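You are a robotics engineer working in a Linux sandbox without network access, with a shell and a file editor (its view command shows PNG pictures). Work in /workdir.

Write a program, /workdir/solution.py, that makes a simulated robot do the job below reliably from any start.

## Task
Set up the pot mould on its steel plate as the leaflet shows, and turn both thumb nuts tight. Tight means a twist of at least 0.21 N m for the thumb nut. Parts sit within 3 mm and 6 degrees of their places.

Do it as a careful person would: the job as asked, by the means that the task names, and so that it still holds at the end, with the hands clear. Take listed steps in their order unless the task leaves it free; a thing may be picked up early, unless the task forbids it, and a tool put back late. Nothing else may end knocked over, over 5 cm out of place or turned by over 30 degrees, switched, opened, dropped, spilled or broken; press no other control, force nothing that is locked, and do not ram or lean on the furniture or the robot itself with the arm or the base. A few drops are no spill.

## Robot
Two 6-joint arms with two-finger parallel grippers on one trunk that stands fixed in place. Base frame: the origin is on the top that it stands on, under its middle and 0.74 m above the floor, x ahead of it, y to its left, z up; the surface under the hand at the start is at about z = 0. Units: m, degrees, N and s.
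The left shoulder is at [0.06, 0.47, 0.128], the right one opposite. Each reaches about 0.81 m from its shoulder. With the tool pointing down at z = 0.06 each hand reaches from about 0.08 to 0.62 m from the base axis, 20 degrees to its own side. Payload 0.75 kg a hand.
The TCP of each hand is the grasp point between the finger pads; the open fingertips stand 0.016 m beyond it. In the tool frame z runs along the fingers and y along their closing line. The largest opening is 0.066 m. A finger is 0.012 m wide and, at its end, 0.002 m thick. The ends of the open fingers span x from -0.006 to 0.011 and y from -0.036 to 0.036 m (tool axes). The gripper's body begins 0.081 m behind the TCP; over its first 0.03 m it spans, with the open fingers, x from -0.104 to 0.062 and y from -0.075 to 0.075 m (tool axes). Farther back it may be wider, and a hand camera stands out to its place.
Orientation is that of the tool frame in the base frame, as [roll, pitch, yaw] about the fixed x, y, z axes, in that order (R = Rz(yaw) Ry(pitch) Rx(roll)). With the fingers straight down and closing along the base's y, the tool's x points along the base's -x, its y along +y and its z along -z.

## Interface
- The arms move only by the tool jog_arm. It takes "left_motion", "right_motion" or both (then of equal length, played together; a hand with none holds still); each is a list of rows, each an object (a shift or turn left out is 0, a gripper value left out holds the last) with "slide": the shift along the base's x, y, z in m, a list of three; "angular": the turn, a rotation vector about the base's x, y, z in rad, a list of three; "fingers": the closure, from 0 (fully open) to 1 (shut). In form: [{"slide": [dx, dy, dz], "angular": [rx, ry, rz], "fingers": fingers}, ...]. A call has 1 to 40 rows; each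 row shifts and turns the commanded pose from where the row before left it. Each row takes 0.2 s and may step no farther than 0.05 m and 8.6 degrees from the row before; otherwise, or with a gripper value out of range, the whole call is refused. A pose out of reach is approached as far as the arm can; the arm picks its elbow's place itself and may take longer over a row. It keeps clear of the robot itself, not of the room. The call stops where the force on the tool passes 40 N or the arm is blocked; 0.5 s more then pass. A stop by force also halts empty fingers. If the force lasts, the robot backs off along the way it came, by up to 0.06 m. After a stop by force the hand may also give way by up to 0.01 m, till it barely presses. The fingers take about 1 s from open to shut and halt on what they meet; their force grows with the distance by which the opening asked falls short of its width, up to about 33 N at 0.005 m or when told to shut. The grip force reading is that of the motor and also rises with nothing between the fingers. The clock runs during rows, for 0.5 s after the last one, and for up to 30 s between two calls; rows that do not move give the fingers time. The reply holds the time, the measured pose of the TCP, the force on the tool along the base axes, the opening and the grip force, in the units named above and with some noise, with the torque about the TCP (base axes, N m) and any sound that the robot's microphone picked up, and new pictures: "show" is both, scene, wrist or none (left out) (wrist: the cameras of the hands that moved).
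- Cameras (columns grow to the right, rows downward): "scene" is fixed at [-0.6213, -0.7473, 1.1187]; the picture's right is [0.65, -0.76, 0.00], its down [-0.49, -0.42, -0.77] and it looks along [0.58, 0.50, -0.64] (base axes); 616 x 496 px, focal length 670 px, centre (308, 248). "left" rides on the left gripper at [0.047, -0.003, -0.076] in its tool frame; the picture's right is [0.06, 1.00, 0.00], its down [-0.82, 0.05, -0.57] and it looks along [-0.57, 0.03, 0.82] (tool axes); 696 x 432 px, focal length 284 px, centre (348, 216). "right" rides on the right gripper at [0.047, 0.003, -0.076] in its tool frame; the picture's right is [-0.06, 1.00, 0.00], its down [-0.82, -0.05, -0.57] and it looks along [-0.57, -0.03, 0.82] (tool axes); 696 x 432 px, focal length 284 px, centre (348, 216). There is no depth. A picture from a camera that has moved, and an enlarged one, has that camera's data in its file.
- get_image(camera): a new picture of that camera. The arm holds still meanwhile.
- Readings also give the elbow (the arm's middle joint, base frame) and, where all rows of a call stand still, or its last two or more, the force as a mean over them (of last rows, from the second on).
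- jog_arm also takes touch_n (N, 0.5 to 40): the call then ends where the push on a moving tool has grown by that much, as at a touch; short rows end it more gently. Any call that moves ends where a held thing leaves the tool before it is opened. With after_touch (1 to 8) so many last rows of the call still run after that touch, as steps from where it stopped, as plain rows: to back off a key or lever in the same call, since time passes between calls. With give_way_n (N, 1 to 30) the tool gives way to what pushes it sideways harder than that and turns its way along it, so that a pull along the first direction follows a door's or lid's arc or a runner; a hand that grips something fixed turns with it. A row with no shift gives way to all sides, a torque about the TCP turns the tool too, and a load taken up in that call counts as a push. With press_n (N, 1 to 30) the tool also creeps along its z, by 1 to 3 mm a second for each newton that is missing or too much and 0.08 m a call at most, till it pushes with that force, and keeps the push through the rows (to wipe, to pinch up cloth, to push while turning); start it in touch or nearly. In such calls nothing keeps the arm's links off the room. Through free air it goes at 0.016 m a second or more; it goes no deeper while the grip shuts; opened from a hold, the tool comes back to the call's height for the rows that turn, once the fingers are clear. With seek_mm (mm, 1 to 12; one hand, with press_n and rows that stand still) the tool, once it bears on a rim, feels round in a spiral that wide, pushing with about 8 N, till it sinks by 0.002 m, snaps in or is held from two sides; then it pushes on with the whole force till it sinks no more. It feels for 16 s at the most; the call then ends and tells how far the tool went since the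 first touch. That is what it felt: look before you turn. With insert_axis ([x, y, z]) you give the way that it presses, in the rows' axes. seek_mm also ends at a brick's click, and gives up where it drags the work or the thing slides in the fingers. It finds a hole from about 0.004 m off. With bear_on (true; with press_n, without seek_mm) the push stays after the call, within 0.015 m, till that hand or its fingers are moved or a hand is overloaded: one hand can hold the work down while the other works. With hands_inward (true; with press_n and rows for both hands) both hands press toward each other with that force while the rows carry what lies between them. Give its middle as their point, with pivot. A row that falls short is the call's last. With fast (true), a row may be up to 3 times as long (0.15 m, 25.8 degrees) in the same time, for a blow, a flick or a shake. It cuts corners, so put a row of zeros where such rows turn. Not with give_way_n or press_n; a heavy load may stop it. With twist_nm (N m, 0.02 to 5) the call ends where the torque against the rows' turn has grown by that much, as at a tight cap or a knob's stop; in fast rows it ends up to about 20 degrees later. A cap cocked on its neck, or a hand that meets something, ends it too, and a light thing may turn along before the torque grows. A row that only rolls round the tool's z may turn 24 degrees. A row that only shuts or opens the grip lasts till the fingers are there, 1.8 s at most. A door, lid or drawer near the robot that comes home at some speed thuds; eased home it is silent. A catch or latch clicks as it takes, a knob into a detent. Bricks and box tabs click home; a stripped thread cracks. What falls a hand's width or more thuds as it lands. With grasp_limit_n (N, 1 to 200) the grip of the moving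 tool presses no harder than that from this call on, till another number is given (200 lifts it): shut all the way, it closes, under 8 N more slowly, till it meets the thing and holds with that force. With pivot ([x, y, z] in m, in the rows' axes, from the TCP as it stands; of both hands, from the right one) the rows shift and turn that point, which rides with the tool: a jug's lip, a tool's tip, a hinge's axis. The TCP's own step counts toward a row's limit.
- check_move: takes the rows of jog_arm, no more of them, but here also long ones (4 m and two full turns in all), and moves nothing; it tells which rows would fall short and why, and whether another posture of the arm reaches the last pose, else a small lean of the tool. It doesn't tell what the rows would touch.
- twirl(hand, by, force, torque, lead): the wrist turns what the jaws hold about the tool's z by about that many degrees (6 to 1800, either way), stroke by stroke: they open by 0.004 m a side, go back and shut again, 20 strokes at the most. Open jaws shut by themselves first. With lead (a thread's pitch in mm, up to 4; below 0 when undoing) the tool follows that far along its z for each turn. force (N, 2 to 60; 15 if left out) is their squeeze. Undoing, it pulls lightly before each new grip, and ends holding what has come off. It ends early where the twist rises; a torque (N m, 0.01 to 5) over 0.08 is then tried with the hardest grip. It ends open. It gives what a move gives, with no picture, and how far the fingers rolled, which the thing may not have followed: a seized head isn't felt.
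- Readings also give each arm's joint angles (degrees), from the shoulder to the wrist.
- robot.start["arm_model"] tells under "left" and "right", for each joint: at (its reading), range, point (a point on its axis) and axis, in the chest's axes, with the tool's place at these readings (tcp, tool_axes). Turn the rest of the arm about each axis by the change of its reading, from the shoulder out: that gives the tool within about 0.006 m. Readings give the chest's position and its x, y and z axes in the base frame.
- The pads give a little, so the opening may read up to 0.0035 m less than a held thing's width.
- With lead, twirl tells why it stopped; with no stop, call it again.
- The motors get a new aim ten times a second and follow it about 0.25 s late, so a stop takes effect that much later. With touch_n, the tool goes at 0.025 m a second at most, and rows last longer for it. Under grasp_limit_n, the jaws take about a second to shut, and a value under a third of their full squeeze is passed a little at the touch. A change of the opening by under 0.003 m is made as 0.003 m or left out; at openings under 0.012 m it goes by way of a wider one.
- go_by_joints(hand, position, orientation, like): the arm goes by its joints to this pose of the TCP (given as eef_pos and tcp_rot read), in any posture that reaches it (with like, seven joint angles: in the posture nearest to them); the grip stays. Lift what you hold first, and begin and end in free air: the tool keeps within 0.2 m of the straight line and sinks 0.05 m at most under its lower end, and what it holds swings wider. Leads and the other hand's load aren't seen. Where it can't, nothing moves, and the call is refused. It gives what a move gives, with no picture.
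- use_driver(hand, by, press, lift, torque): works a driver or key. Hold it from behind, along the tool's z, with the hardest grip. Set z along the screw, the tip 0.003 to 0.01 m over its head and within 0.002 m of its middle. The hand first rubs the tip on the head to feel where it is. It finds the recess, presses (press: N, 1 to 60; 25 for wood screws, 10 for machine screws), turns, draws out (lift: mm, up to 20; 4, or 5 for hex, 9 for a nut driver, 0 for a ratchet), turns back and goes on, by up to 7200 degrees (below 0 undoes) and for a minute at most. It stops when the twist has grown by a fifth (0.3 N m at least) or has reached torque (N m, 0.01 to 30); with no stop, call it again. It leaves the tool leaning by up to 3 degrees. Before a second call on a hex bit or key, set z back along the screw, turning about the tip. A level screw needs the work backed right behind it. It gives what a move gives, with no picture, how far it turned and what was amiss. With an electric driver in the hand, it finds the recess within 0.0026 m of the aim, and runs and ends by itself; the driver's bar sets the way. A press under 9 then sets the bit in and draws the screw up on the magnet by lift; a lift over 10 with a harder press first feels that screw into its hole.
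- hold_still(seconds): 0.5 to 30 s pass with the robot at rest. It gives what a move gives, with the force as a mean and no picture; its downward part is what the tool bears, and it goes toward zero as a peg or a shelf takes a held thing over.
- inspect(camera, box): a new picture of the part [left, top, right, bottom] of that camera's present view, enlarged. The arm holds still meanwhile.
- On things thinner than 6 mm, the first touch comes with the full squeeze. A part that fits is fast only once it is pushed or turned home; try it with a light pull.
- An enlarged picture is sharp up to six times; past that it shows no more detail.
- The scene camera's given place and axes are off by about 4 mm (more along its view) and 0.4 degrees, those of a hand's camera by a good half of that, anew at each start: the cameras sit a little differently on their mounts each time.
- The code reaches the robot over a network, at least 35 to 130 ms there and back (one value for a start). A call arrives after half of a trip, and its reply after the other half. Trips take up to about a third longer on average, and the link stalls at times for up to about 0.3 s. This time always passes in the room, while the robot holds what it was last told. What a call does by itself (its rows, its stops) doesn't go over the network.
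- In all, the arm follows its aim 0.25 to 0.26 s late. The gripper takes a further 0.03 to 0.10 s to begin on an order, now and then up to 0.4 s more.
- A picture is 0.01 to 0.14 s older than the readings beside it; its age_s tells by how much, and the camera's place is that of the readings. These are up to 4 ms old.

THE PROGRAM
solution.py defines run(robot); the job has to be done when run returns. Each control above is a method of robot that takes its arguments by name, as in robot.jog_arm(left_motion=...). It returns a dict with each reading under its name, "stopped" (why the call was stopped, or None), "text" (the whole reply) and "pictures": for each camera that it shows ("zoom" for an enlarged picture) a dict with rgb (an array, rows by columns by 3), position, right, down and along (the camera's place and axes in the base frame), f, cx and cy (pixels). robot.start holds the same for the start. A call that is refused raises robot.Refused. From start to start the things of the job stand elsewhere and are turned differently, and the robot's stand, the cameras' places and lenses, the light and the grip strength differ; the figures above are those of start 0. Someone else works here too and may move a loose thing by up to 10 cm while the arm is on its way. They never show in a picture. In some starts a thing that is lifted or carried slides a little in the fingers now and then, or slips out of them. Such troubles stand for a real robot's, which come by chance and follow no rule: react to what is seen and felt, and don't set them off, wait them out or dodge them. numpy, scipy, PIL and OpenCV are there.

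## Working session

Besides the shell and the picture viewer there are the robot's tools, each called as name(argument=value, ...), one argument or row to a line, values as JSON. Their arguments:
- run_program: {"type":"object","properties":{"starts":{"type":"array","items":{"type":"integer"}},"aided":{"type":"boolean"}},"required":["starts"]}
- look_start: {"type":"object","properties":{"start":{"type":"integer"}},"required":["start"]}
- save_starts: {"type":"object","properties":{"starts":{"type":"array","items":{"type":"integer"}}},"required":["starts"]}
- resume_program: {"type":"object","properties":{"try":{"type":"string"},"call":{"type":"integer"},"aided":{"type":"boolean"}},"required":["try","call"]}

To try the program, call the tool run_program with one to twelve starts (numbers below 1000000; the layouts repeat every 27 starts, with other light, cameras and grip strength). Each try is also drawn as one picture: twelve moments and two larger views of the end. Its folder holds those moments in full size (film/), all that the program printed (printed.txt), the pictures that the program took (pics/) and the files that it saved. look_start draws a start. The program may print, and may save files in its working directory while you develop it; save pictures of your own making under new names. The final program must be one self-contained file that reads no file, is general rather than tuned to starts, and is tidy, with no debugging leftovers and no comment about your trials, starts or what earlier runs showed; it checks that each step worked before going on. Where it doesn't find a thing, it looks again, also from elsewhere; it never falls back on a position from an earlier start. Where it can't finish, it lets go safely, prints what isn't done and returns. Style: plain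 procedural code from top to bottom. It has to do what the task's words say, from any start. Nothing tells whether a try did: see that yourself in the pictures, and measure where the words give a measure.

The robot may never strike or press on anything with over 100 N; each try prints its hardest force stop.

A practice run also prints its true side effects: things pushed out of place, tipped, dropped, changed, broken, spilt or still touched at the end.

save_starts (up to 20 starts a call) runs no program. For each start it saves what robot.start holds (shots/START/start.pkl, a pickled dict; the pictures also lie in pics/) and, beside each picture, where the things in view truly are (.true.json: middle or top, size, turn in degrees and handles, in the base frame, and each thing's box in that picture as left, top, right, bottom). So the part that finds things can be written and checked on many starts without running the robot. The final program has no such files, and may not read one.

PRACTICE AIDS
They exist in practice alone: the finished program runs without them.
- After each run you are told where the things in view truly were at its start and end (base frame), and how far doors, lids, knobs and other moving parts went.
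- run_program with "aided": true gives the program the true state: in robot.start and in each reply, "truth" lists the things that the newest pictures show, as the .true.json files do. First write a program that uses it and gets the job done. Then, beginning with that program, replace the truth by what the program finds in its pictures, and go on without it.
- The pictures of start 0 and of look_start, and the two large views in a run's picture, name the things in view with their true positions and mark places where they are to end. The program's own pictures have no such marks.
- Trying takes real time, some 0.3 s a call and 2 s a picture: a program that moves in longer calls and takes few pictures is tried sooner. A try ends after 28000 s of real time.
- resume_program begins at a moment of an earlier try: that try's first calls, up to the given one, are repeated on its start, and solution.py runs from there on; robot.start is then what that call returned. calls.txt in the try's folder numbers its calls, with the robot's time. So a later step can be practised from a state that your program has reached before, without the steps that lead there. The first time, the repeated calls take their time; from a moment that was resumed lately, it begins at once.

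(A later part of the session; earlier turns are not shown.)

```bash
cd /workdir; cat src/plan.py src/survey.py src/dev.py src/shapes.py
```

```text
# ---------------------------------------------------------------- choosing grips and viewpoints

PAD = np.array([2, 0, 6]) * MM
SIGHT_LEAN = 10
TILTS = (0, -10, 10, -20, 20, -28, 28, -36, 36, -45, 45)


def grips_on(width, release, places, headings=(0, 180), roll=0, cost=0.0):
    """Tool poses in a part's frame with the pads' middle at these places, coming from its top rolled about its x.

    width lies between the pads, and the further opening release frees the part."""
    return [{"T": pose(np.array(place) * MM) @ spin("x", roll) @ spin("z", heading) @ spin("y", tilt) @ spin("x", 180)
             @ pose(-PAD), "width": width * MM, "free": min((width + release) * MM, FULL_OPENING),
             "cost": cost + abs(place[0]) / 22 + (tilt / 25) ** 2}
            for place in places for heading in headings for tilt in TILTS]


def along(xs, y, z):
    return [(sign * x, y, z) for x in xs for sign in ((1, -1) if x else (1,))]


def grips_all_round(width, height, depth, inset, xs):
    """The grips on the bottom and the sides of a block that has fallen over."""
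    return (grips_on(width, 10, along(xs, 0, depth), roll=180)
            + grips_on(height, 10, along(xs, inset, height / 2), roll=-90)
            + grips_on(height, 10, along(xs, -inset, height / 2), roll=90))


GRIPS = {
    "core": grips_on(56, 10, along((0, 20, 38), 0, 33)) + grips_all_round(56, 46, 13, 12, (0, 25)),
    "long wall": grips_on(12, 7, along((0, 15, 30, 50, 68), 0, 50)) + grips_all_round(12, 62, 12, 4, (0, 25, 50)),
    "end wall": grips_on(10, 6, along((0, 12, 30), 0, 54)) + grips_all_round(10, 62, 10, 5, (0, 22)),
    "collar": (grips_on(24, 8, [(0, -73, 10), (0, 73, 10)], (90, 270))
               + grips_on(7.9, 10, along((35,), 56.6, 10) + along((35,), -56.6, 10), cost=1)),
    "bar": grips_on(26, 10, along((0, 15, 45, 70), 0, 12)),
    "pin": grips_on(17.8, 10, [(0, 0, 57)], range(0, 360, 30)),
    "nut": (grips_on(29.6, 9, [(0, 0, 17)], np.arange(22.5, 360, 45))
            + grips_on(29.6, 9, [(0, 0, 8)], np.arange(22.5, 360, 45), 180)),
}


def strain(q):
    """A cost that grows as the joints near the ends of their ranges."""
    slack = np.degrees(np.minimum(q - LOWEST_JOINTS, HIGHEST_JOINTS - q))
    return (np.maximum(1 - slack / 18, 0) ** 2).sum() + (q[3] / 1.5) ** 2 + 0.2 * (q[5] / np.pi) ** 2


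def off_part(tool, distance):
    """The tool's pose moved upward along the faces of its fingers."""
    way = np.array([0, 0, 1]) - tool[2, 1] * tool[:3, 1]
    return pose(tool[:3, 3] + distance * way / np.linalg.norm(way), tool[:3, :3])


def way_up(side, part, place, grip, opening, room, rise):
    """The joints from the grip on a part at this place up into the open, or None if that way isn't clear."""
    gripper, bodies = gripper_balls(opening), standing(part)
    loaded = np.r_[gripper, gripper_balls(FULL_OPENING), load_balls(part["shape"], inv(grip))]
    path = []
    for height in np.arange(0, 0.19, 0.012):
        q = reachable(side, off_part(place @ grip, height))
        if q is None or room_at(side, q, gripper, bodies) < min(room + 0.05 * height, TRAVEL_ROOM):
            return None
        path.append(q)
        if (height >= rise and room_at(side, q, loaded, bodies) >= TRAVEL_ROOM
                and room_between(moved_balls(tool_pose(side, q), gripper), [node(place, part["shape"])]) >= TRAVEL_ROOM):
            return path
    return None


def standoff(tool, grip):
    """How far the tool has to stay back from this pose to keep its fingertips off the table."""
    tips = [(x, y, 0.016) for x in (-0.004, 0.01) for y in (-grip["free"] / 2, grip["free"] / 2)]
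    return max(0.002 - carry(tool, tips)[:, 2].min(), 0) / -tool[2, 2]


def best_move(part, start, ends, most_cost=20):
    """The easiest way for one hand to take the part from the start to one of the ends, or None."""
    options = []
    for side, (number, grip) in itertools.product(ARMS, enumerate(GRIPS[part["kind"]])):
        tool = start @ grip["T"]
        usable = tool[2, 2] < -0.6 and grip["cost"] < most_cost and (side, number) not in part.get("barred", ())
        first = reachable(side, lifted(tool, 0.05)) if usable else None
        for end in ends if first is not None else ():
            there = end @ grip["T"]
            last = reachable(side, lifted(there, 0.05)) if there[2, 2] < -0.6 and abs(there[2, 1]) < 0.1 else None
            if last is not None and (back := np.ceil(max(standoff(tool, grip), standoff(there, grip)) / MM)) < 8:
                total = grip["cost"] + strain(first) + strain(last) + 0.1 * abs(first[5] - last[5]) + (back / 6) ** 2
                options.append((total + 3 * abs(tool[2, 1]), side, number, back, end))
    options.sort(key=lambda option: option[0])
    best = {"cost": most_cost}
    for spare, room, extra in ((0.016, 0.005, 0), (0.008, 0.002, 1.0)):
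        ways = {}
        for cost, side, number, back, end in options[:250]:
            if cost + extra >= best["cost"]:
                break
            grip = GRIPS[part["kind"]][number]
            T, opening = grip["T"] @ pose((0, 0, -back * MM)), min(grip["width"] + spare, FULL_OPENING)
            if (side, number, back) not in ways:
                clear = room_between(moved_balls(T, HAND_BALLS), [node(pose(), part["shape"])]) > 0.004
                ways[side, number, back] = clear and way_up(side, part, start, T, opening, room, 0.06)
            down = ways[side, number, back] and way_up(side, part, end, T, grip["free"], 0.0008, 0.048)
            if down:
                best = dict(grip, T=T, cost=cost + extra, side=side, number=number, end=end, opening=opening,
                            up=ways[side, number, back], down=down, seated=False)
    return best if "side" in best else None


def free_spots(part, rest):
    """Places on the table between the arms with room for the part in this turn and the fingers, the nearest first."""
    bodies = standing(part)
    rest = on_table(pose(-rest[:3, :3] @ part["shape"]["middle"], rest[:3, :3])[None], part["shape"])[0]
    around = load_balls(part["shape"], rest)
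    places = [np.array([x, y]) for x in np.arange(0.09, min(0.55, CELL["back limit"] - 0.1), 0.03)
              for y in np.arange(-0.33, 0.34, 0.03)]
    for x, y in sorted(places, key=lambda p: max(np.linalg.norm(p - shoulder[:2]) for shoulder in SHOULDER.values())):
        for yaw in (0, 45, 90, 135):
            if room_between(moved_balls(flat(x, y, yaw), around), bodies) > 0.02:
                yield [flat(x, y, yaw + half) @ rest for half in (0, 180)]


def plan_move(part, seats):
    """The next move of an upright part: to one of its seats, or first to a spot from which that is easier."""
    start = world(part)
    best = best_move(part, start, seats)
    if best:
        best["seated"] = True
    for count, spots in enumerate(free_spots(part, pose())):
        if part["kind"] in ("pin", "nut"):
            if count % 4:
                continue
            spots = [spots[0] @ spin("z", yaw) for yaw in range(0, 360, 45)]
        limit = (best["cost"] if best else 20) - 2.5
        if limit < 1 or count > (60 if best else 400):
            break
        first = best_move(part, start, spots, limit)
        onward = first and best_move(part, first["end"], seats, limit - first["cost"])
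        if onward:
            best = dict(first, cost=first["cost"] + onward["cost"] + 2.5)
    return best


def outward(arm, point):
    """The heading from the arm's shoulder to the point."""
    return np.degrees(np.arctan2(*(point - SHOULDER[arm["side"]])[1::-1]))


def viewpoint(arm, points, distance, dip, heading, bodies, roll=0):
    """Joints at which the camera sees the points past its fingers, about from this distance, dip and heading."""
    side, some, mount = arm["side"], carried_balls(arm), arm["camera"]["T"]
    middle, options = (points.min(0) + points.max(0)) / 2, []
    for swing, drop, stretch, twist in itertools.product((0, -18, 18, -40, 40, -75, 75), (0, -12, 12, -27, 27, 42),
                                                         (1, 0.8, 1.25), (0, -35, 35, -80, 80)):
        sight = pose(middle) @ spin("z", heading + swing) @ spin("y", 90 + dip + drop) @ pose((0, 0, -distance * stretch))
        tool = sight @ spin("z", roll + twist) @ spin("y", SIGHT_LEAN) @ pose(-mount[:3, 3])
        q = reachable(side, tool)
        if q is not None:
            cost = (swing / 30) ** 2 + (drop / 25) ** 2 + ((stretch - 1) / 0.3) ** 2 + (twist / 70) ** 2 + strain(q)
            options.append((cost, q, tool))
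    tall = [body for body in bodies if corners_of(body)[:, 2].max() > 0.125]
    best = (np.inf, None)
    for cost, q, tool in sorted(options, key=lambda option: option[0])[:300]:
        if cost < best[0] and room_at(side, q, some, bodies, 0.015) >= TRAVEL_ROOM:
            lens = dict(CELL["lenses"][side], camera=node(tool @ mount))
            fingers = [node(tool @ finger["T"], finger["shape"]) for finger in arm["fingers"].values()]
            seen = in_frame(lens, project(lens, points)[0], 8) & ~hidden((tool @ mount)[:3, 3], points, tall + fingers)
            if seen.any() and cost + 5 * (1 - seen.mean()) < best[0]:
                best = cost + 5 * (1 - seen.mean()), q
    return best[1]
# ---------------------------------------------------------------- getting to know the table

KINDS = ("plate", "leaflet", "collar", "core", "end wall", "end wall", "bar", "holder", "long wall", "long wall",
         "pin", "pin", "nut", "nut")
TABLE = np.array([(x, y, z) for x in (-0.15, 0.65) for y in (-0.45, 0.55) for z in (0, 0.1)])
OVER_ALL, OVER_PARTS = 0.28, 0.12
LOOKOUTS = ((45, 90), (45, -90), (45, 0), (10, 0), (85, 0), (80, 90), (15, -90), (105, -60), (60, 45))


def first_look():
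    """Find the plate and the leaflet with the hands high over everything. Gives the views."""
    plate, leaflet = THINGS[:2]
    views = []
    for arm in ARMS.values():
        drawn_in = np.where([0, 1, 1, 0, 1, 0], raised(arm, 0), arm["q"])
        move(arm, eased(arm["q"], drawn_in))
    for inward in (40, 65, 15, 85):
        arrived = [arm for arm in ARMS.values() if travel(arm, raised(arm, inward))]
        scene, shots = snapshot(snap("scene", TABLE)), [snap(arm["side"]) for arm in arrived]
        for arm, shot in zip(arrived, shots):
            fit_mount(arm, [shot])
        for view in [scene] + [snapshot(shot) for shot in shots]:
            if CELL["sightings"] or find(plate, [view], roughly=view is not scene):
                views += [view for arm, shot in zip(arrived, shots) for view in sight_plate(arm, shot, 9)]
            if CELL["sightings"]:
                break
        views.append(scene)
        if CELL["sightings"] and find_leaflet(leaflet, views):
            CELL["back limit"], CELL["floor"] = corners_of(leaflet)[:, 0].max(), OVER_PARTS
            return views
    raise Failed("the plate and the leaflet can't be made out")


def align_scene():
    """Find how the scene camera really stands from the plate and the leaflet in its view."""
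    plate, leaflet, camera = *THINGS[:2], CELL["lenses"]["scene"]["camera"]
    view, given, place = snap("scene", corners_of(plate, leaflet)), camera["T"], leaflet["T"]
    angles, bodies = ranged(1.2, 0.15), all_bodies()[1:]
    grid = pose_grid(pose(), given[:3, 3], [0], [0], [0], angles, angles, angles[::2])
    camera["T"] = inv(grid[edge_scores(view, plate, bodies, grid @ plate["T"], 2, 150)[0].argmax()]) @ given
    free = [(camera, given, spread(6, 0.5)), (leaflet, place, spread((4, 4, 0.1), (0.05, 0.05, 1)))]
    _, share, count = fit([view], [plate, leaflet], bodies, free, [8, 5, 3, 2])
    log("scene", fmt(gap(given, camera["T"])), share.round(2), count)  #DEV
    keep(view, [plate, leaflet], "scene")  #DEV
    if share[0] < 0.65 or count[0] < 100:
        camera["T"], leaflet["T"] = given, place


def look_round(inward, roll):
    """Views of the table by both hands, from high up."""
    arrived = [arm for arm in ARMS.values() if travel(arm, raised(arm, inward, roll=roll), FULL_OPENING)]
    return [snapshot(snap(arm["side"])) for arm in arrived]


def survey(least=1):
    """Find the things whose places aren't known, from at least so many lookouts and from more if it takes them."""
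    CELL["floor"], views = OVER_PARTS, []
    for count, (inward, roll) in enumerate(LOOKOUTS, 1):
        views += look_round(inward, roll)
        if count == 1 and least > 1:
            align_scene()
        if count % 3 == 1:
            views.append(snapshot(snap("scene", TABLE)))
        for thing in THINGS if count >= least else ():
            if thing["T"] is None and find(thing, views):
                log("SURVEY", count, thing["kind"], fmt(gap(pose(), thing["T"])))  #DEV
        if all(thing["T"] is not None for thing in THINGS):
            CELL["floor"] = 0.0
            return
    raise Failed("not found: " + ", ".join(thing["kind"] for thing in THINGS if thing["T"] is None))


def all_in_place(arm):
    """Whether the loose things in the hand's view still stand where they did. The places of others are forgotten."""
    view, shifts = snapshot(snap(arm["side"])), ranged(16, 4)
    for thing in standing(*THINGS[:2])[1:]:
        if thing["parent"] is None:
            poses = pose_grid(thing["T"], np.zeros(3), shifts, shifts, [0], [0], [0], [0])
            scores, areas = colour_scores([view], [colour_map(view, thing, True)], thing["shape"], poses)
            if areas.min() > 0 and (scores / areas).max() < -0.4:
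                log("MOVED", thing["kind"], (scores / areas).max(), areas.mean() * 1e4)  #DEV
                keep(view, [thing], "moved")  #DEV
                thing["T"] = None
    return all(thing["T"] is not None for thing in THINGS)
import pickle, time
LOG=open('log.txt','w'); KEPT=[0]
def log(*a): print(f"[{CELL.get('time',0):.0f}]",*a,file=LOG,flush=True)
def fmt(d): return ' '.join(f'{x:5.1f}' for x in d[:3]*1e3)+' /'+' '.join(f'{x:5.1f}' for x in np.degrees(d[3:]))
def log_move(arm,rows,reply):
    odd=[l for l in reply['text'].split('\n') if not l.startswith(('left_','right_','time_s','chest','stops so far','hardest press','head pan')) and 'joints allow' not in l]
    if odd: log('  !!',arm['side'],len(rows),odd)
def keep(view,targets,tag):
    im=np.clip(view['rgb'],0,255).astype(np.uint8).copy(); bodies=all_bodies(); cols=((0,255,0),(255,0,255),(0,255,255),(255,255,0))
    for k,t in enumerate(targets):
        pts,tan=outline(view,t,bodies)
        if len(pts):
            for a in np.round(project(view,carry(world(t),pts))[0]).astype(int): im[a[1],a[0]]=cols[min(k,1)]
    KEPT[0]+=1; cv2.imwrite(f'k{KEPT[0]:03d}_{tag}.png',im[...,::-1]); LOG.write(f'k{KEPT[0]} ')
def spy(part,always=False):
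    if part is None or 'truth' not in CELL['robot'].start or not(always or part['kind'] in SPY): return ''
    T=CELL['robot'].get_image(camera='scene')['truth']; m=middle_of(part)
    t=min(T,key=lambda t:np.linalg.norm(np.array(t['centre'])-m)+(0 if part['kind'].split()[0] in t['name'] else 1))
    return f"TRUE {t['name']} {t['centre']} yaw {t['yaw']} tilt {t['tilt']} {t['foot_top_z']}"
SPY=('nut',)

class Counting:
    def __init__(s,r,n=0): s.r=r; s.n=n; s.start=r.start; s.Refused=r.Refused
    def __getattr__(s,name):
        def call(**k):
            s.n+=1; return getattr(s.r,name)(**k)
        return call
def checkpoint():
    n=CELL['robot'].n; log('CK',n)
    cell={k:v for k,v in CELL.items() if k not in('robot','reply')}
    cell['lenses']={k:{a:b for a,b in v.items() if not isinstance(a,tuple) and a not in('rgb','tone')} for k,v in CELL['lenses'].items()}
    pickle.dump((ARMS,THINGS,cell),open(f'ck{n}.pkl','wb'))
_run=run
RESUME=None
def run(robot):
    t0=time.time()
    try:
        if RESUME is None: _run(Counting(robot))
        else:
            a,t,c=pickle.load(open(f'/workdir/{RESUME[0]}/ck{RESUME[1]}.pkl','rb'))
            ARMS.update(a); THINGS[:]=t; CELL.update(c); CELL['robot']=Counting(robot,RESUME[1])
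            for x in THINGS: x['shape']=SHAPES[x['kind']]
            try: assemble()
            except Failed as e: print('Not done:',e); log('FAILED',e)
    finally:
        log('END real',round(time.time()-t0),'cpu',round(time.process_time()))
# ---------------------------------------------------------------- the parts and the hands
# A part's origin is the middle of its foot; x runs along it. A long wall's grooves face +y.

def plate_shape():
    solids = [block(-130, 130, -80, 80, 0, 10), block(-130, -79, -80, 80, 10, 16), block(79, 130, -80, 80, 10, 16),
              block(-79, 79, 53, 80, 10, 16), block(-79, 79, -80, -53, 10, 16)]
    rods, rings = [], []
    for s in (-1, 1):
        rods += [(40 * s, 4, 10, 18), (108 * s, 8, 16, 72), (108 * s, 3.9, 72, 101)]
        rings += [(40 * s, 4, 10), (40 * s, 2, 22), (108 * s, 8, 16), (108 * s, 8, 72), (108 * s, 3, 102)]
    return make_shape(solids, rods, rings, painted=slice(5))


def long_wall_shape():
    solids = chamfered(-78, 78, -6, 2, 0, 62, 2.0) + [block(-50, 50, -10, -6, 23, 29)]
    for x0, x1 in ((-78, -71.5), (-60.6, 60.6), (71.5, 78)):
        solids += chamfered(x0, x1, 0, 6, 0, 62, 1.0)
    return make_shape(solids)


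def collar_shape():
    return make_shape([block(-86.6, 86.6, 52.7, 60.6, 0, 12), block(-86.6, 86.6, -60.6, -52.7, 0, 12),
                       block(78.7, 86.6, -52.7, 52.7, 0, 12), block(-86.6, -78.7, -52.7, 52.7, 0, 12),
                       block(-12, 12, 60.6, 84.6, 0, 12), block(-12, 12, -84.6, -60.6, 0, 12)])


def on_board(x, up):
    """A point of the leaflet's leaning face."""
    return x, -96.5 + up * np.sin(np.radians(28)), 3 + up * np.cos(np.radians(28))


def leaflet_shape():
    solids = [solid([on_board(-210, 0), on_board(210, 0), (210, 96.5, 3), (-210, 96.5, 3)],
                    [on_board(-210, 297), on_board(210, 297), (210, 48, 265), (-210, 48, 265)], True)]
    lines = [(on_board(-210, up), on_board(210, up)) for up in (0, 96, 182, 268, 297)]
    lines += [(on_board(x, 0), on_board(x, 297)) for x in (-210, 210)]
    lines += [(on_board(x, up), on_board(x, 268)) for x, up in ((-100, 96), (0, 10), (100, 96))]
    return make_shape(solids, lines=lines, pitch=4)


def fixture_shape():
    """The camera mast and the arms' feet."""
    solids = [solid(circle(0, 55, 0, 10), circle(0, 55, 85, 10), True),
              solid(circle(0, 30, 85, 8), circle(-170, 30, 550, 8), True), block(-210, -40, -60, 60, 550, 740)]
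    for y in (-470, 470):
        solids += [solid(circle(60, radius, 0, 8) + (0, y, 0), circle(60, radius, top, 8) + (0, y, 0), True)
                   for radius, top in ((108, 22), (75, 165))] + [block(-140, 0, y - 60, y + 60, 0, 50)]
    return make_shape(solids, pitch=1000)


def guard_shape():
    """The space round the arms' feet that the robot keeps its hands out of."""
    solids = [solid(circle(60, 120, 0, 24) + (0, y, 0), circle(60, 120, 75, 24) + (0, y, 0), True) for y in (-470, 470)]
    return make_shape(solids + [block(-140, 60, y - 72, y + 72, 0, 85) for y in (-470, 470)], pitch=1000)


def finger_shape(s):
    """One finger in the tool frame, with its face at y = 0 and its back toward s."""
    def ring(x0, x1, y0, y1, z):
        return [(x0, s * y0, z), (x1, s * y0, z), (x1, s * y1, z), (x0, s * y1, z)]
    solids = [solid(ring(-1.5, 9.5, -0.3, 2, 16), ring(-24, 23, 3, 24, -42), True),
              solid(ring(-24, 27, 2, 26, -42), ring(-30, 33, 2, 28, -56), True),
              solid(ring(-30, 33, 2, 28, -56), ring(-30, 27, 2, 28, -81), True)]
    lines = [((9, 0, 15.6), (-0.95, 0, 15.55)), ((-0.95, 0, 15.55), (-19.1, s * 5.06, -34)),
             ((9, s * 1.24, 15.6), (17.5, s * 16.2, -24))]
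    return make_shape(solids, lines=lines)


SHAPES = {
    "plate": plate_shape(),
    "core": make_shape([block(-54, 54, -28, 28, 0, 46)], rings=[(-26, 5.7, 46), (26, 5.7, 46)]),
    "long wall": long_wall_shape(),
    "end wall": make_shape(chamfered(-43.6, 43.6, -5, 5, 0, 62, 1.5)),
    "collar": collar_shape(),
    "bar": make_shape([block(-122, 122, -13, 13, 0, 14)],
                      rings=[(-108, 4.5, 14), (108, 4.5, 14), (-26, 5.4, 14), (26, 5.4, 14)]),
    "pin": make_shape([solid(circle(0, 3.5, 0, 10), circle(0, 5, 2, 10), True)], rods=[(0, 5, 2, 45), (0, 8.9, 45, 59.5)],
                      rings=[(0, 8.9, 45), (0, 8.8, 59.8)], painted=slice(2, 3)),
    "nut": make_shape([solid(circle(0, 16, 6, 8), circle(0, 16, 18, 8)), solid(circle(0, 10, 0, 16), circle(0, 10, 6, 16), True)],
                      rings=[(0, 4.2, 18)], painted=slice(1)),
    "holder": make_shape([block(-50, 50, -18, 18, 0, 22)], rings=[(-26, 6, 22), (26, 6, 22)]),
    "leaflet": leaflet_shape(),
}
FINGERS = {-1: finger_shape(-1), 1: finger_shape(1)}
FIXTURES, GUARD = fixture_shape(), node(pose(), guard_shape())
UPPER_ARM_SHAPE = make_shape([block(-22, 22, -54, 54, 0, 322), block(22, 85, -54, 54, 275, 322)], pitch=1000)
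FOREARM_SHAPE = make_shape([block(-28, 28, -50, 50, -28, 200), block(-36, 36, -45, 45, 200, 330)], pitch=1000)
HAND_SHAPE = make_shape([block(-36, 36, -75, 75, -130, -81), block(-36, 36, -42, 42, -220, -130),
                         block(-104, -36, -26, 26, -145, -81), block(36, 62, -15, 15, -111, -81)], pitch=1000)
```

```bash
cd /workdir; cat src/see.py src/find.py
```

```text
# ---------------------------------------------------------------- looking and measuring

ERROR_SPREAD = np.r_[np.radians([0.7, 0.7, 0.7, 3, 3, 3]), spread(1, 0.3)]
HAND_SPREAD = spread(1.2, 0.3)


def ranged(reach, step):
    return np.arange(-round(reach / step), round(reach / step) + 1) * step


def all_bodies():
    return standing() + [body for arm in ARMS.values() for body in arm_bodies(arm)]


def middle_of(thing):
    return carry(world(thing), thing["shape"]["middle"])


def corners_of(*things):
    return np.concatenate([carry(world(thing), thing["shape"]["corners"]) for thing in things])


def snap(name, points=None):
    """A new view by this camera, enlarged round the points where that is worth it."""
    lens = CELL["lenses"][name]
    size = lens["size"]
    pixels = np.array([(0, 0), size]) if points is None else np.clip(project(lens, points)[0], 0, size)
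    half = size * max(((np.ptp(pixels, axis=0) + 24) / size).max(), 1 / 5) / 2
    if half[0] > 0.42 * size[0]:
        picture = CELL["robot"].get_image(camera=name)["pictures"][name]
    else:
        middle = np.clip((pixels.min(0) + pixels.max(0)) / 2, half, size - half)
        box = [int(edge) for edge in np.r_[middle - half, middle + half]]
        picture = CELL["robot"].inspect(camera=name, box=box)["pictures"]["zoom"]
    return make_view(picture, lens["camera"])


def snapshot(view, anchor=None):
    """A copy of the view, with its camera and the robot in it fixed as they are now, or tied to the anchor."""
    frame = pose() if anchor is None else inv(world(anchor))
    robot = [node(frame @ world(body), body["shape"], anchor) for arm in ARMS.values() for body in arm_bodies(arm)]
    camera = node(frame @ world(view["camera"]), None, anchor)
    return dict(view, camera=camera, robot=robot + [CELL["fixtures"]], fields={})


def fit_mount(arm, views):
    """Find where the camera really sits from the fingers' edges in its views."""
    fingers, shifts = list(arm["fingers"].values()), ranged(6, 1)
    arm["camera"]["T"] = arm["given mount"]
    hand = arm["hand"]["T"]
    grid = pose_grid(pose(), np.zeros(3), shifts, shifts, shifts, [0], [0], [0])
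    scores = sum(edge_scores(view, finger, [], hand @ grid @ finger["T"], 2)[0] for finger in fingers for view in views)
    arm["camera"]["T"] = inv(grid[scores.argmax()]) @ arm["given mount"]
    result = fit(views, fingers, [], [(arm["camera"], arm["given mount"], spread(2.5, 0.02))], [1, 0.6, 0.4])
    log("mount", arm["side"], fmt(gap(arm["given mount"], arm["camera"]["T"])), result[1].round(2))  #DEV


def sight_plate(arm, view, doubt):
    """Find the hand's pose from the plate in its view, if it is off by up to doubt degrees, and keep the sighting.

    Gives the view, tied to the plate, in a list that is empty if the plate wasn't seen."""
    hand, plate, bodies, views = arm["hand"], CELL["plate"], all_bodies(), []
    angles = ranged(doubt, 0.7)
    grid = pose_grid(pose(), world(arm["camera"])[:3, 3], [0], [0], [0], angles, angles, ranged(doubt, 1.5))
    scores = edge_scores(view, plate, bodies, grid @ plate["T"], 3, 200)[0]
    hand["T"] = inv(grid[scores.argmax()]) @ hand["T"]
    covariance, share, count = fit([view], [plate], bodies, [(hand, hand["T"], spread(15, 3))], [8, 5, 3, 2, 1.5])
    log("sight", arm["side"], np.degrees(arm["read"]).round(), fmt(gap(true_pose(arm["side"], arm["read"], arm["errors"]), hand["T"])), share.round(2), count)  #DEV
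    keep(view, [plate], "sight")  #DEV
    if share[0] > 0.55 and count[0] > 120:
        weights = np.linalg.cholesky(np.linalg.inv(4 * covariance + np.diag(spread(0.3, 0.06) ** 2))).T
        CELL["sightings"].append((arm["side"], arm["read"], inv(plate["T"]) @ hand["T"], weights))
        views.append(snapshot(view, plate))
        solve_errors()
    update_arm(arm)
    return views


def solve_errors():
    """Find the joints' errors and the plate's place that best explain all sightings."""
    sigma, first = np.r_[ERROR_SPREAD, ERROR_SPREAD, 0.02, 0.02, 0.05], CELL["plate"]["T"]

    def unpack(z):
        x = z * sigma
        return {"left": x[:12], "right": x[12:24]}, nudged(first, np.array([x[24], x[25], 0, 0, 0, x[26]]))

    def misfit(z):
        errors, plate = unpack(z)
        misses = np.array([weights @ gap(plate @ seen, true_pose(side, read, errors[side]))
                           for side, read, seen, weights in CELL["sightings"]])
        return np.r_[z, (misses / (1 + (misses ** 2).sum(1, keepdims=True) / 60) ** 0.25).ravel()]

    result = least_squares(misfit, np.r_[np.r_[ARMS["left"]["errors"], ARMS["right"]["errors"]] / sigma[:24], 0, 0, 0],
                           method="lm", ftol=1e-4)
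    errors, CELL["plate"]["T"] = unpack(result.x)
    CELL["misfit"] = np.linalg.norm(result.fun[27:].reshape(-1, 6), axis=1).round(1)  #DEV
    for side, arm in ARMS.items():
        arm["errors"] = errors[side]
        update_arm(arm)


def sightings_by(arm):
    return sum(sighting[0] == arm["side"] for sighting in CELL["sightings"])


def calibrate(arm):
    """Learn the arm's errors by looking at the plate from several sides. Gives the views."""
    shots, views = [], []
    for distance, dip, swing, roll in ((0.27, 70, 25, 55), (0.27, 70, -25, -55), (0.33, 38, 35, -25), (0.33, 38, -35, 25),
                                       (0.24, 88, 0, 0), (0.3, 55, 0, 0), (0.26, 50, 0, 85), (0.26, 50, 0, -85),
                                       (0.35, 60, 15, 30), (0.35, 60, -15, -30)):
        if len(views) >= 5:
            break
        points = carry(CELL["plate"]["T"], [(-0.04, 0, 0.02), (0.04, 0, 0.02)])
        q = viewpoint(arm, points, distance, dip, outward(arm, points.mean(0)) + swing,
                      standing() + arm_bodies(other_arm(arm)), roll)
        if q is not None and travel(arm, q):
            shots.append(snap(arm["side"]))
            if len(shots) == 2:
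                fit_mount(arm, shots)
            views += sight_plate(arm, shots[-1], 9 if sightings_by(arm) < 2 else 4)
    if len(views) < 3:
        raise Failed(f"the {arm['side']} hand's camera doesn't show the plate clearly")
    return views


def search_near(views, thing, shifts, turns, bodies, lengthwise=None):
    """Put the thing at the likeliest of the poses round its own, level with it."""
    T = world(thing)
    frame = flat(*middle_of(thing)[:2], yaw_of(T))
    shifts_along = shifts if lengthwise is None else lengthwise
    grid = frame @ pose_grid(pose(), np.zeros(3), shifts_along, shifts, [0], [0], [0], turns) @ inv(frame) @ T
    best = grid[sum(edge_scores(view, thing, bodies, grid, 2, 150)[0] for view in views).argmax()]
    thing["T"] = thing["T"] @ inv(T) @ best


def look_at_part(arm, part):
    """Measure a part on the table from the hand above it. Tells whether it is there."""
    hand, before, bodies, results = arm["hand"], part["T"], all_bodies(), []
    views = [snap(arm["side"], corners_of(part) + 0.02 * np.sign(corners_of(part) - middle_of(part)))]
    read, doubt = hand["T"], spread((5, 5, 0.3), (0.2, 0.2, 4))
    for part["T"] in look_alikes(part):
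        hand["T"] = read
        search_near(views, part, ranged(12, 1), ranged(6, 1.5), bodies, ranged(12 + 120 * part["shape"]["radius"], 1.5))
        _, share, count = fit(views, [part], bodies, [(part, part["T"], doubt), (hand, read, HAND_SPREAD)], [2, 1.2, 0.8])
        results.append((share[0] * (count[0] > 30), part["T"], hand["T"]))
    share, part["T"], hand["T"] = max(results, key=lambda result: result[0])
    log("  look", part["kind"], fmt(gap(before, part["T"])), "hand", fmt(gap(read, hand["T"])), np.round([r[0] for r in results], 2), count)  #DEV
    keep(views[0], [part], "look")  #DEV
    if share > 0.55:
        keep_trim(arm)
    update_arm(arm)
    return share > 0.55


def look_at_work(arm, part, doubt, guesses=None):
    """Measure the part and the hand against the mould, with both hands' cameras. Tells whether the part is there.

    doubt holds six standard deviations for the part, and guesses poses to try, in the frame that it hangs on."""
    watcher, plate = other_arm(arm), CELL["plate"]
    fixed = [plate] + [thing for thing in THINGS if thing["parent"] is plate and thing is not part]
    near_plate = np.linalg.norm((middle_of(part) - middle_of(plate))[:2]) < 0.125
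    around = corners_of(part, plate) if near_plate else corners_of(part)
    views = [snap(arm["side"]), snap(watcher["side"], around)]
    if part["shape"]["radius"] < 0.04:
        around = middle_of(part) + 0.035 * np.r_[np.eye(3), -np.eye(3)]
        views += [snap(arm["side"], around), snap(watcher["side"], around)]
    before, bodies = part["T"], all_bodies()
    free = [(a["hand"], a["hand"]["T"], HAND_SPREAD) for a in (arm, watcher)]
    if near_plate:
        fit(views[:2], fixed, bodies, free, [3, 2])
    if guesses is not None:
        frame = world(part) @ inv(before)
        part["T"] = guesses[sum(edge_scores(view, part, bodies, frame @ guesses, 2, 120)[0] for view in views).argmax()]
    free.append((part, part["T"], doubt))
    covariance, share, count = fit(views, [part] + fixed * int(near_plate), bodies, free, [2, 1.2, 0.8])
    log("  work", part["kind"], fmt(gap(before, part["T"])), "hand", fmt(gap(free[0][1], arm["hand"]["T"])), share.round(2), count, "sd", fmt(np.sqrt(np.diag(covariance))[12:]))  #DEV
    for view in views: keep(view, [part] + fixed, "work")  #DEV
    for a in (arm, watcher):
        keep_trim(a)
    return share[0] > 0.45 and count[0] > 30
# ---------------------------------------------------------------- finding things by colour and outline
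# A colour is log(red / green), log(blue / green) and log(green), each less that of the table.

COLOURS = {
    "table": ((-0.03, -0.05, -0.15), (0.03, 0.05, 0.15)),
    "leaflet": ((-0.17, 0.07, -1.3), (-0.01, 0.32, 0.8)),
    "plate": ((-0.18, 0.17, -0.7), (-0.07, 0.33, -0.15)),
    "collar": ((0.33, -0.16, -1.7), (0.95, 0.25, -0.35)),
    "core": ((0.17, -0.6, -1.3), (0.65, -0.12, 0.05)),
    "end wall": ((-0.8, 0.31, -1.3), (-0.14, 0.9, 0.15)),
    "bar": ((0.095, -0.27, -1.5), (0.3, 0.07, -0.33)),
    "holder": ((0.05, -0.24, -1.0), (0.18, -0.08, 0.14)),
    "long wall": ((-0.14, 0.07, -0.22), (-0.02, 0.26, 0.5)),
    "pin": ((-0.06, -1.4, -0.7), (0.2, -0.35, 0.45)),
    "nut": ((-0.16, -0.03, -1.7), (0.05, 0.31, -0.5)),
}
RANDOM = np.random.default_rng(1)


def points_at(view, pixels, height):
    """Where the rays through these pixels come down to this height, or are 3 m long."""
    T = world(view["camera"])
    rays = np.c_[(pixels - view["centre"]) / view["f"], np.ones(len(pixels))] @ T[:3, :3].T
    return T[:3, 3] + rays * np.minimum((T[2, 3] - height) / np.maximum(-rays[:, 2], 1e-6), 3)[:, None]


def ground_in(view):
    """Where the rays through every fourth pixel meet the table's plane."""
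    columns, rows = view["size"] // 4
    return points_at(view, (np.mgrid[:columns, :rows].T.reshape(-1, 2) + 0.5) * view["size"] / (columns, rows) - 0.5, 0)


def full_mask(view, coarse, margin=0):
    mask = cv2.resize(np.uint8(coarse).reshape(view["size"][::-1] // 4), tuple(view["size"]), interpolation=cv2.INTER_NEAREST)
    return cv2.dilate(mask, np.ones((2 * margin + 1,) * 2, np.uint8)) > 0


def covered_by(view, bodies, margin):
    """The mask of the pixels that show these bodies, or lie within the margin of them."""
    return full_mask(view, hidden(world(view["camera"])[:3, 3], ground_in(view), bodies), margin)


def within_cell(points):
    return (points[:, 0] > -0.25) & (points[:, 0] < CELL["back limit"]) & (abs(points[:, 1]) < SIDE_LIMIT)


def colours_in(view):
    """Each pixel's colour, in thousandths, against that of the table nearby."""
    if "colours" not in view:
        red, green, blue = cv2.split(np.log(cv2.GaussianBlur(np.float32(view["rgb"]), (0, 0), 0.8) + 12))
        colour, ground = cv2.merge([red - green, blue - green, green]), ground_in(view)
        view["screened"], view["table"] = covered_by(view, view["robot"], 4), full_mask(view, within_cell(ground))
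        small, usable = colour[::4, ::4], (view["table"] & ~view["screened"])[::4, ::4]
        warm = small[usable & (abs(small - (0.13, -0.3, 5.1)) < (0.12, 0.2, 0.9)).all(2)]
        warm = warm[warm[:, 1] <= np.percentile(warm[:, 1], 70)] if len(warm) > 50 else [(0.13, -0.3, 5.1)]
        table = np.median(warm, 0)
        for tolerance, blur in (((0.045, 0.075, 0.6), 25), ((0.035, 0.06, 0.3), 9)):
            wood = np.float32((abs(small - table) < tolerance).all(2) & usable)[..., None]
            share = cv2.GaussianBlur(wood, (0, 0), blur)[..., None]
            table = (cv2.GaussianBlur(small * wood, (0, 0), blur) + 0.01 * table) / (share + 0.01)
        view["colours"] = np.int16(1000 * (colour - cv2.resize(np.float32(table), tuple(view["size"]))))
    return view["colours"]


def has_colour(view, kind):
    low, high = (tuple(int(1000 * value) for value in corner) for corner in COLOURS[kind])
    return (cv2.inRange(colours_in(view), low, high) > 0) & ~view["screened"]


def colour_fit(view, kind):
    """For each pixel 1 if it has this kind's colour, -1 if it has the table's, and else a little under 0."""
    own, table = has_colour(view, kind), has_colour(view, "table")
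    return np.float32(1.15) * own - np.float32(0.85) * (table & ~own) - np.float32(0.15) * ~view["screened"]


def colour_map(view, thing, on_others):
    """The colour's fit where no other thing accounts for it. With on_others the thing may lie on those of other colours."""
    match, others = colour_fit(view, thing["kind"]), standing(thing)[1:]
    alike = [other for other in others if not on_others or other["kind"] in ("leaflet", thing["kind"])]
    match = np.where(covered_by(view, others, 1), np.maximum(match, 0), match) if on_others else match
    return match * (view["table"] & ~covered_by(view, alike, 2))


def colour_scores(views, maps, shape, poses):
    """For each pose the area of the thing's colour that it covers, less a share of that round it, and its area in view."""
    scores, areas = np.zeros(len(poses)), np.zeros(len(poses))
    skin, faces, count = shape["skin"], shape["faces"], len(shape["skin"])
    points = np.float32(np.c_[np.r_[skin, skin + 0.5 * (skin - skin.mean(0))], np.ones(2 * count)].T)
    for view, match in zip(views, maps):
        seen = inv(world(view["camera"]))[:3] @ poses
        eyes = -(seen[:, None, :, 3] @ seen[:, :, :3])[:, 0]
        facing = np.maximum(eyes @ faces.T - (faces * skin).sum(1), 0) / np.linalg.norm(eyes - skin.mean(0), axis=1)[:, None]
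        x, y, z = (np.float32(seen[:, k]) @ points for k in range(3))
        scale, (cx, cy) = np.float32(view["f"]) / np.maximum(z, 1e-3), np.float32(view["centre"])
        values = cv2.remap(match, cx + x * scale, cy + y * scale, cv2.INTER_LINEAR)
        scores += (facing * (values[:, :count] - 0.7 * np.maximum(values[:, count:], 0))).sum(1)
        areas += (facing * (values[:, :count] != 0)).sum(1)
    return scores / 0.7, areas


def on_table(poses, shape):
    """The poses, raised or lowered till the shape touches the table."""
    poses[:, 2, 3] = -(poses[:, 2, :3] @ shape["corners"].T).min(1)
    return poses


def likely_poses(views, maps, thing, fallen):
    """A few poses in which the thing best covers patches of its colour: upright on the table, or fallen anyhow."""
    shape, seeds = thing["shape"], []
    middle = shape["skin"].mean(0)
    rests = np.array(resting_turns() if fallen else [pose()])
    for view, match in zip(views, maps):
        pixels = np.argwhere(match > 0.3)[:, ::-1]
        count = min(8 * len(pixels), (9000 if fallen else 6000) // len(views))
        if count:
            poses = rests[RANDOM.integers(len(rests), size=count)]
            poses[:, :3, :3] = turn(np.outer(RANDOM.uniform(0, 2 * np.pi, count), (0, 0, 1))) @ poses[:, :3, :3]
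            offsets = (on_table(poses, shape)[:, :3, :3] @ RANDOM.choice(shape["skin"], count)[..., None])[..., 0]
            poses[:, 2, 3] += fallen * RANDOM.choice([0, 0, 0.016, 0.04, 0.07], count)
            centres = points_at(view, pixels[RANDOM.integers(len(pixels), size=count)], poses[:, 2, 3] + offsets[:, 2])
            poses[:, :3, 3] = centres - offsets
            seeds.append(poses)
    if not seeds:
        return []
    seeds = np.concatenate(seeds)
    best = []
    for T in seeds[np.argsort(-colour_scores(views, maps, shape, seeds)[0])][:600]:
        apart = [np.linalg.norm(carry(T, middle) - carry(other, middle)) > 0.8 * shape["radius"] for other in best]
        if len(best) < 12 and apart.count(False) < (4 if fallen else 2):
            best.append(T)
    best = np.array(best)
    for scale in 0.72 ** np.arange(11):
        sigma = scale * np.r_[0.3 * shape["radius"] * np.array([1, 1, 0.5 * fallen]), 0.25 * fallen, 0.25 * fallen, 0.3]
        d = RANDOM.normal(size=(len(best), 60, 6)) * sigma * RANDOM.integers(2, size=(len(best), 60, 6))
        d[:, 0] = 0
        poses, d = np.repeat(best, 60, 0), d.reshape(-1, 6)
        centres = poses[:, :3, :3] @ middle + poses[:, :3, 3] + d[:, :3]
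        poses[:, :3, :3] = turn(d[:, 3:]) @ poses[:, :3, :3]
        poses[:, :3, 3] = centres - poses[:, :3, :3] @ middle
        poses[:, 2, 3] = np.maximum(poses[:, 2, 3], on_table(poses.copy(), shape)[:, 2, 3])
        scores = colour_scores(views, maps, shape, poses)[0].reshape(len(best), 60)
        best = poses[np.arange(len(best)) * 60 + scores.argmax(1)]
    scores, areas = colour_scores(views, maps, shape, best)
    log("   likely", thing["kind"], (scores * 1e4).round(1), (scores / (areas + 1e-9)).round(2))  #DEV
    return [best[k] for k in np.argsort(-scores) if scores[k] > max(0.12 * areas[k], 0.25 * scores.max(), 1e-5)]


def resting_turns():
    return [spin("x", angle) for angle in (0, 90, 180, 270)] + [spin("y", angle) for angle in (90, 270)]


def look_alikes(thing):
    """The poses in which the thing shows about the same patch of colour as in its own."""
    kind, T = thing["kind"], thing["T"]
    middle, upright = thing["shape"]["skin"].mean(0), lean_of(T) < 2
    if kind == "pin" and not upright:
        head = carry(T, middle)
        return [pose(head) @ spin("z", yaw) @ spin("y", lean) @ pose(-middle) for yaw in range(0, 360, 12) for lean in (85, 0)[:1 + (yaw == 0)]]
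    turns = [pose()]
    if kind == "long wall":
        turns += [spin("z", 180)]
    if kind == "nut":
        turns += [spin("z", 15), spin("z", 30)]
    if kind not in ("collar", "bar", "pin") and not upright:
        turns += [spin("x", 180) @ other for other in turns]
    middle = middle * (0, 0, 1)
    return [T @ pose(middle) @ other @ pose(-middle) for other in turns]


def fit_thing(views, thing, reach, tilts=False, loose=False):
    """Fit the thing's outline from about reach mm off. Gives the share of it that was matched and the number of points.

    With tilts it needn't stand flat on the table; with loose the cameras may be some degrees off."""
    bodies, views = standing()[1:], [dict(view, camera=node(world(view["camera"]))) for view in views]
    turns = ranged(1, 1 / 3) * min(12, np.degrees(reach * MM / thing["shape"]["radius"]))
    search_near(views, thing, ranged(reach, min(reach / 4, 4)), turns, bodies)
    doubt = spread((reach, reach, 4 if tilts else 0.1), (6 if tilts else 0.05,) * 2 + (5,))
    free = [(thing, thing["T"], doubt)] + [(view["camera"], view["camera"]["T"], spread(4, 1)) for view in views if loose]
    _, share, count = fit(views, [thing], bodies, free, [r for r in (12, 8, 5, 3, 2, 1.3) if r <= 0.7 * reach + 1])
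    return share[0], count[0]


def find(thing, views, fallen=False, roughly=False):
    """Look for the thing in these views and note its pose. Roughly, the cameras may be some degrees off."""
    thing["T"], shape = None, thing["shape"]
    maps = [colour_map(view, thing, fallen) for view in views]
    best, tried = (0, None), []
    for guess in likely_poses(views, maps, thing, fallen):
        if any(np.linalg.norm(gap(guess, other) * (1, 1, 1, 0.03, 0.03, 0.03)) < 0.004 for other in tried) or len(tried) > 5:
            continue
        tried.append(guess)
        sizes = [colour_scores([view], [match], shape, guess[None])[1][0] * view["f"] / np.linalg.norm(gap(world(view["camera"]), guess)[:3])
                 for view, match in zip(views, maps)]
        near = [views[k] for k in np.argsort(sizes)[-4:]]
        thing["T"] = guess
        for thing["T"] in look_alikes(thing):
            share, count = fit_thing(near, thing, max(6, 60 * shape["radius"] * (1 + roughly)), fallen, True)
            score, area = colour_scores(views, maps, shape, thing["T"][None])
            log("    try", thing["kind"], fmt(gap(pose(), thing["T"])), round(share, 2), count, (score / (area + 1e-9)).round(2))  #DEV
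            if share > 0.45 + 4 / (count + 1) and score[0] > 0.05 * area[0] and share ** 3 * count > best[0]:
                best = share ** 3 * count, thing["T"]
        if best[1] is not None and not fallen:
            break
    thing["T"] = best[1]
    return best[1] is not None


def find_leaflet(leaflet, views):
    """Look for the leaflet, which stands facing the robot: first for its printed face, then for its outline and ruled lines."""
    face = np.array([on_board(x, up) for x in np.linspace(-190, 190, 12) for up in np.linspace(20, 280, 7)]) * MM
    beside = np.array([on_board(x, up) for x in (-245, 245) for up in np.linspace(40, 280, 7)]
                      + [on_board(x, up) for x in np.linspace(-190, 190, 12) for up in (-25, 330)]) * MM
    grid = pose_grid(flat(0.55, 0, -90), (0.55, 0, 0), ranged(300, 15), ranged(450, 15), [0], [0], [0], ranged(12, 12))
    scores = np.zeros(len(grid))
    for view in views:
        paper = np.float32(has_colour(view, "leaflet"))
        printed = cv2.blur(np.float32(edge_field(view, 2).max(0) > 128), (15, 15))
        match = np.minimum(cv2.blur(paper, (15, 15)) / 0.3, printed / 0.25).clip(0, 1) - 0.5
        match = cv2.copyMakeBorder((match * ~view["screened"])[1:-1, 1:-1], 1, 1, 1, 1, cv2.BORDER_CONSTANT)
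        scores += sample(match, project(view, carry_all(grid, face))[0]).mean(1)
        scores -= sample(np.maximum(match, 0), project(view, carry_all(grid, beside))[0]).mean(1)
    best, tried = (0, None), []
    for T in grid[np.argsort(-scores)[:60]]:
        if len(tried) < 3 and all(np.linalg.norm(gap(T, other)[:3]) > 0.04 for other in tried):
            tried.append(T)
            leaflet["T"] = T
            share, count = fit_thing(views, leaflet, 32, loose=True)
            log("    leaflet", fmt(gap(pose(), T)), fmt(gap(pose(), leaflet["T"])), round(share, 2), count)  #DEV
            if share > max(0.5, best[0]) and count > 150:
                best = share, leaflet["T"]
    leaflet["T"] = best[1]
    return best[1] is not None
```

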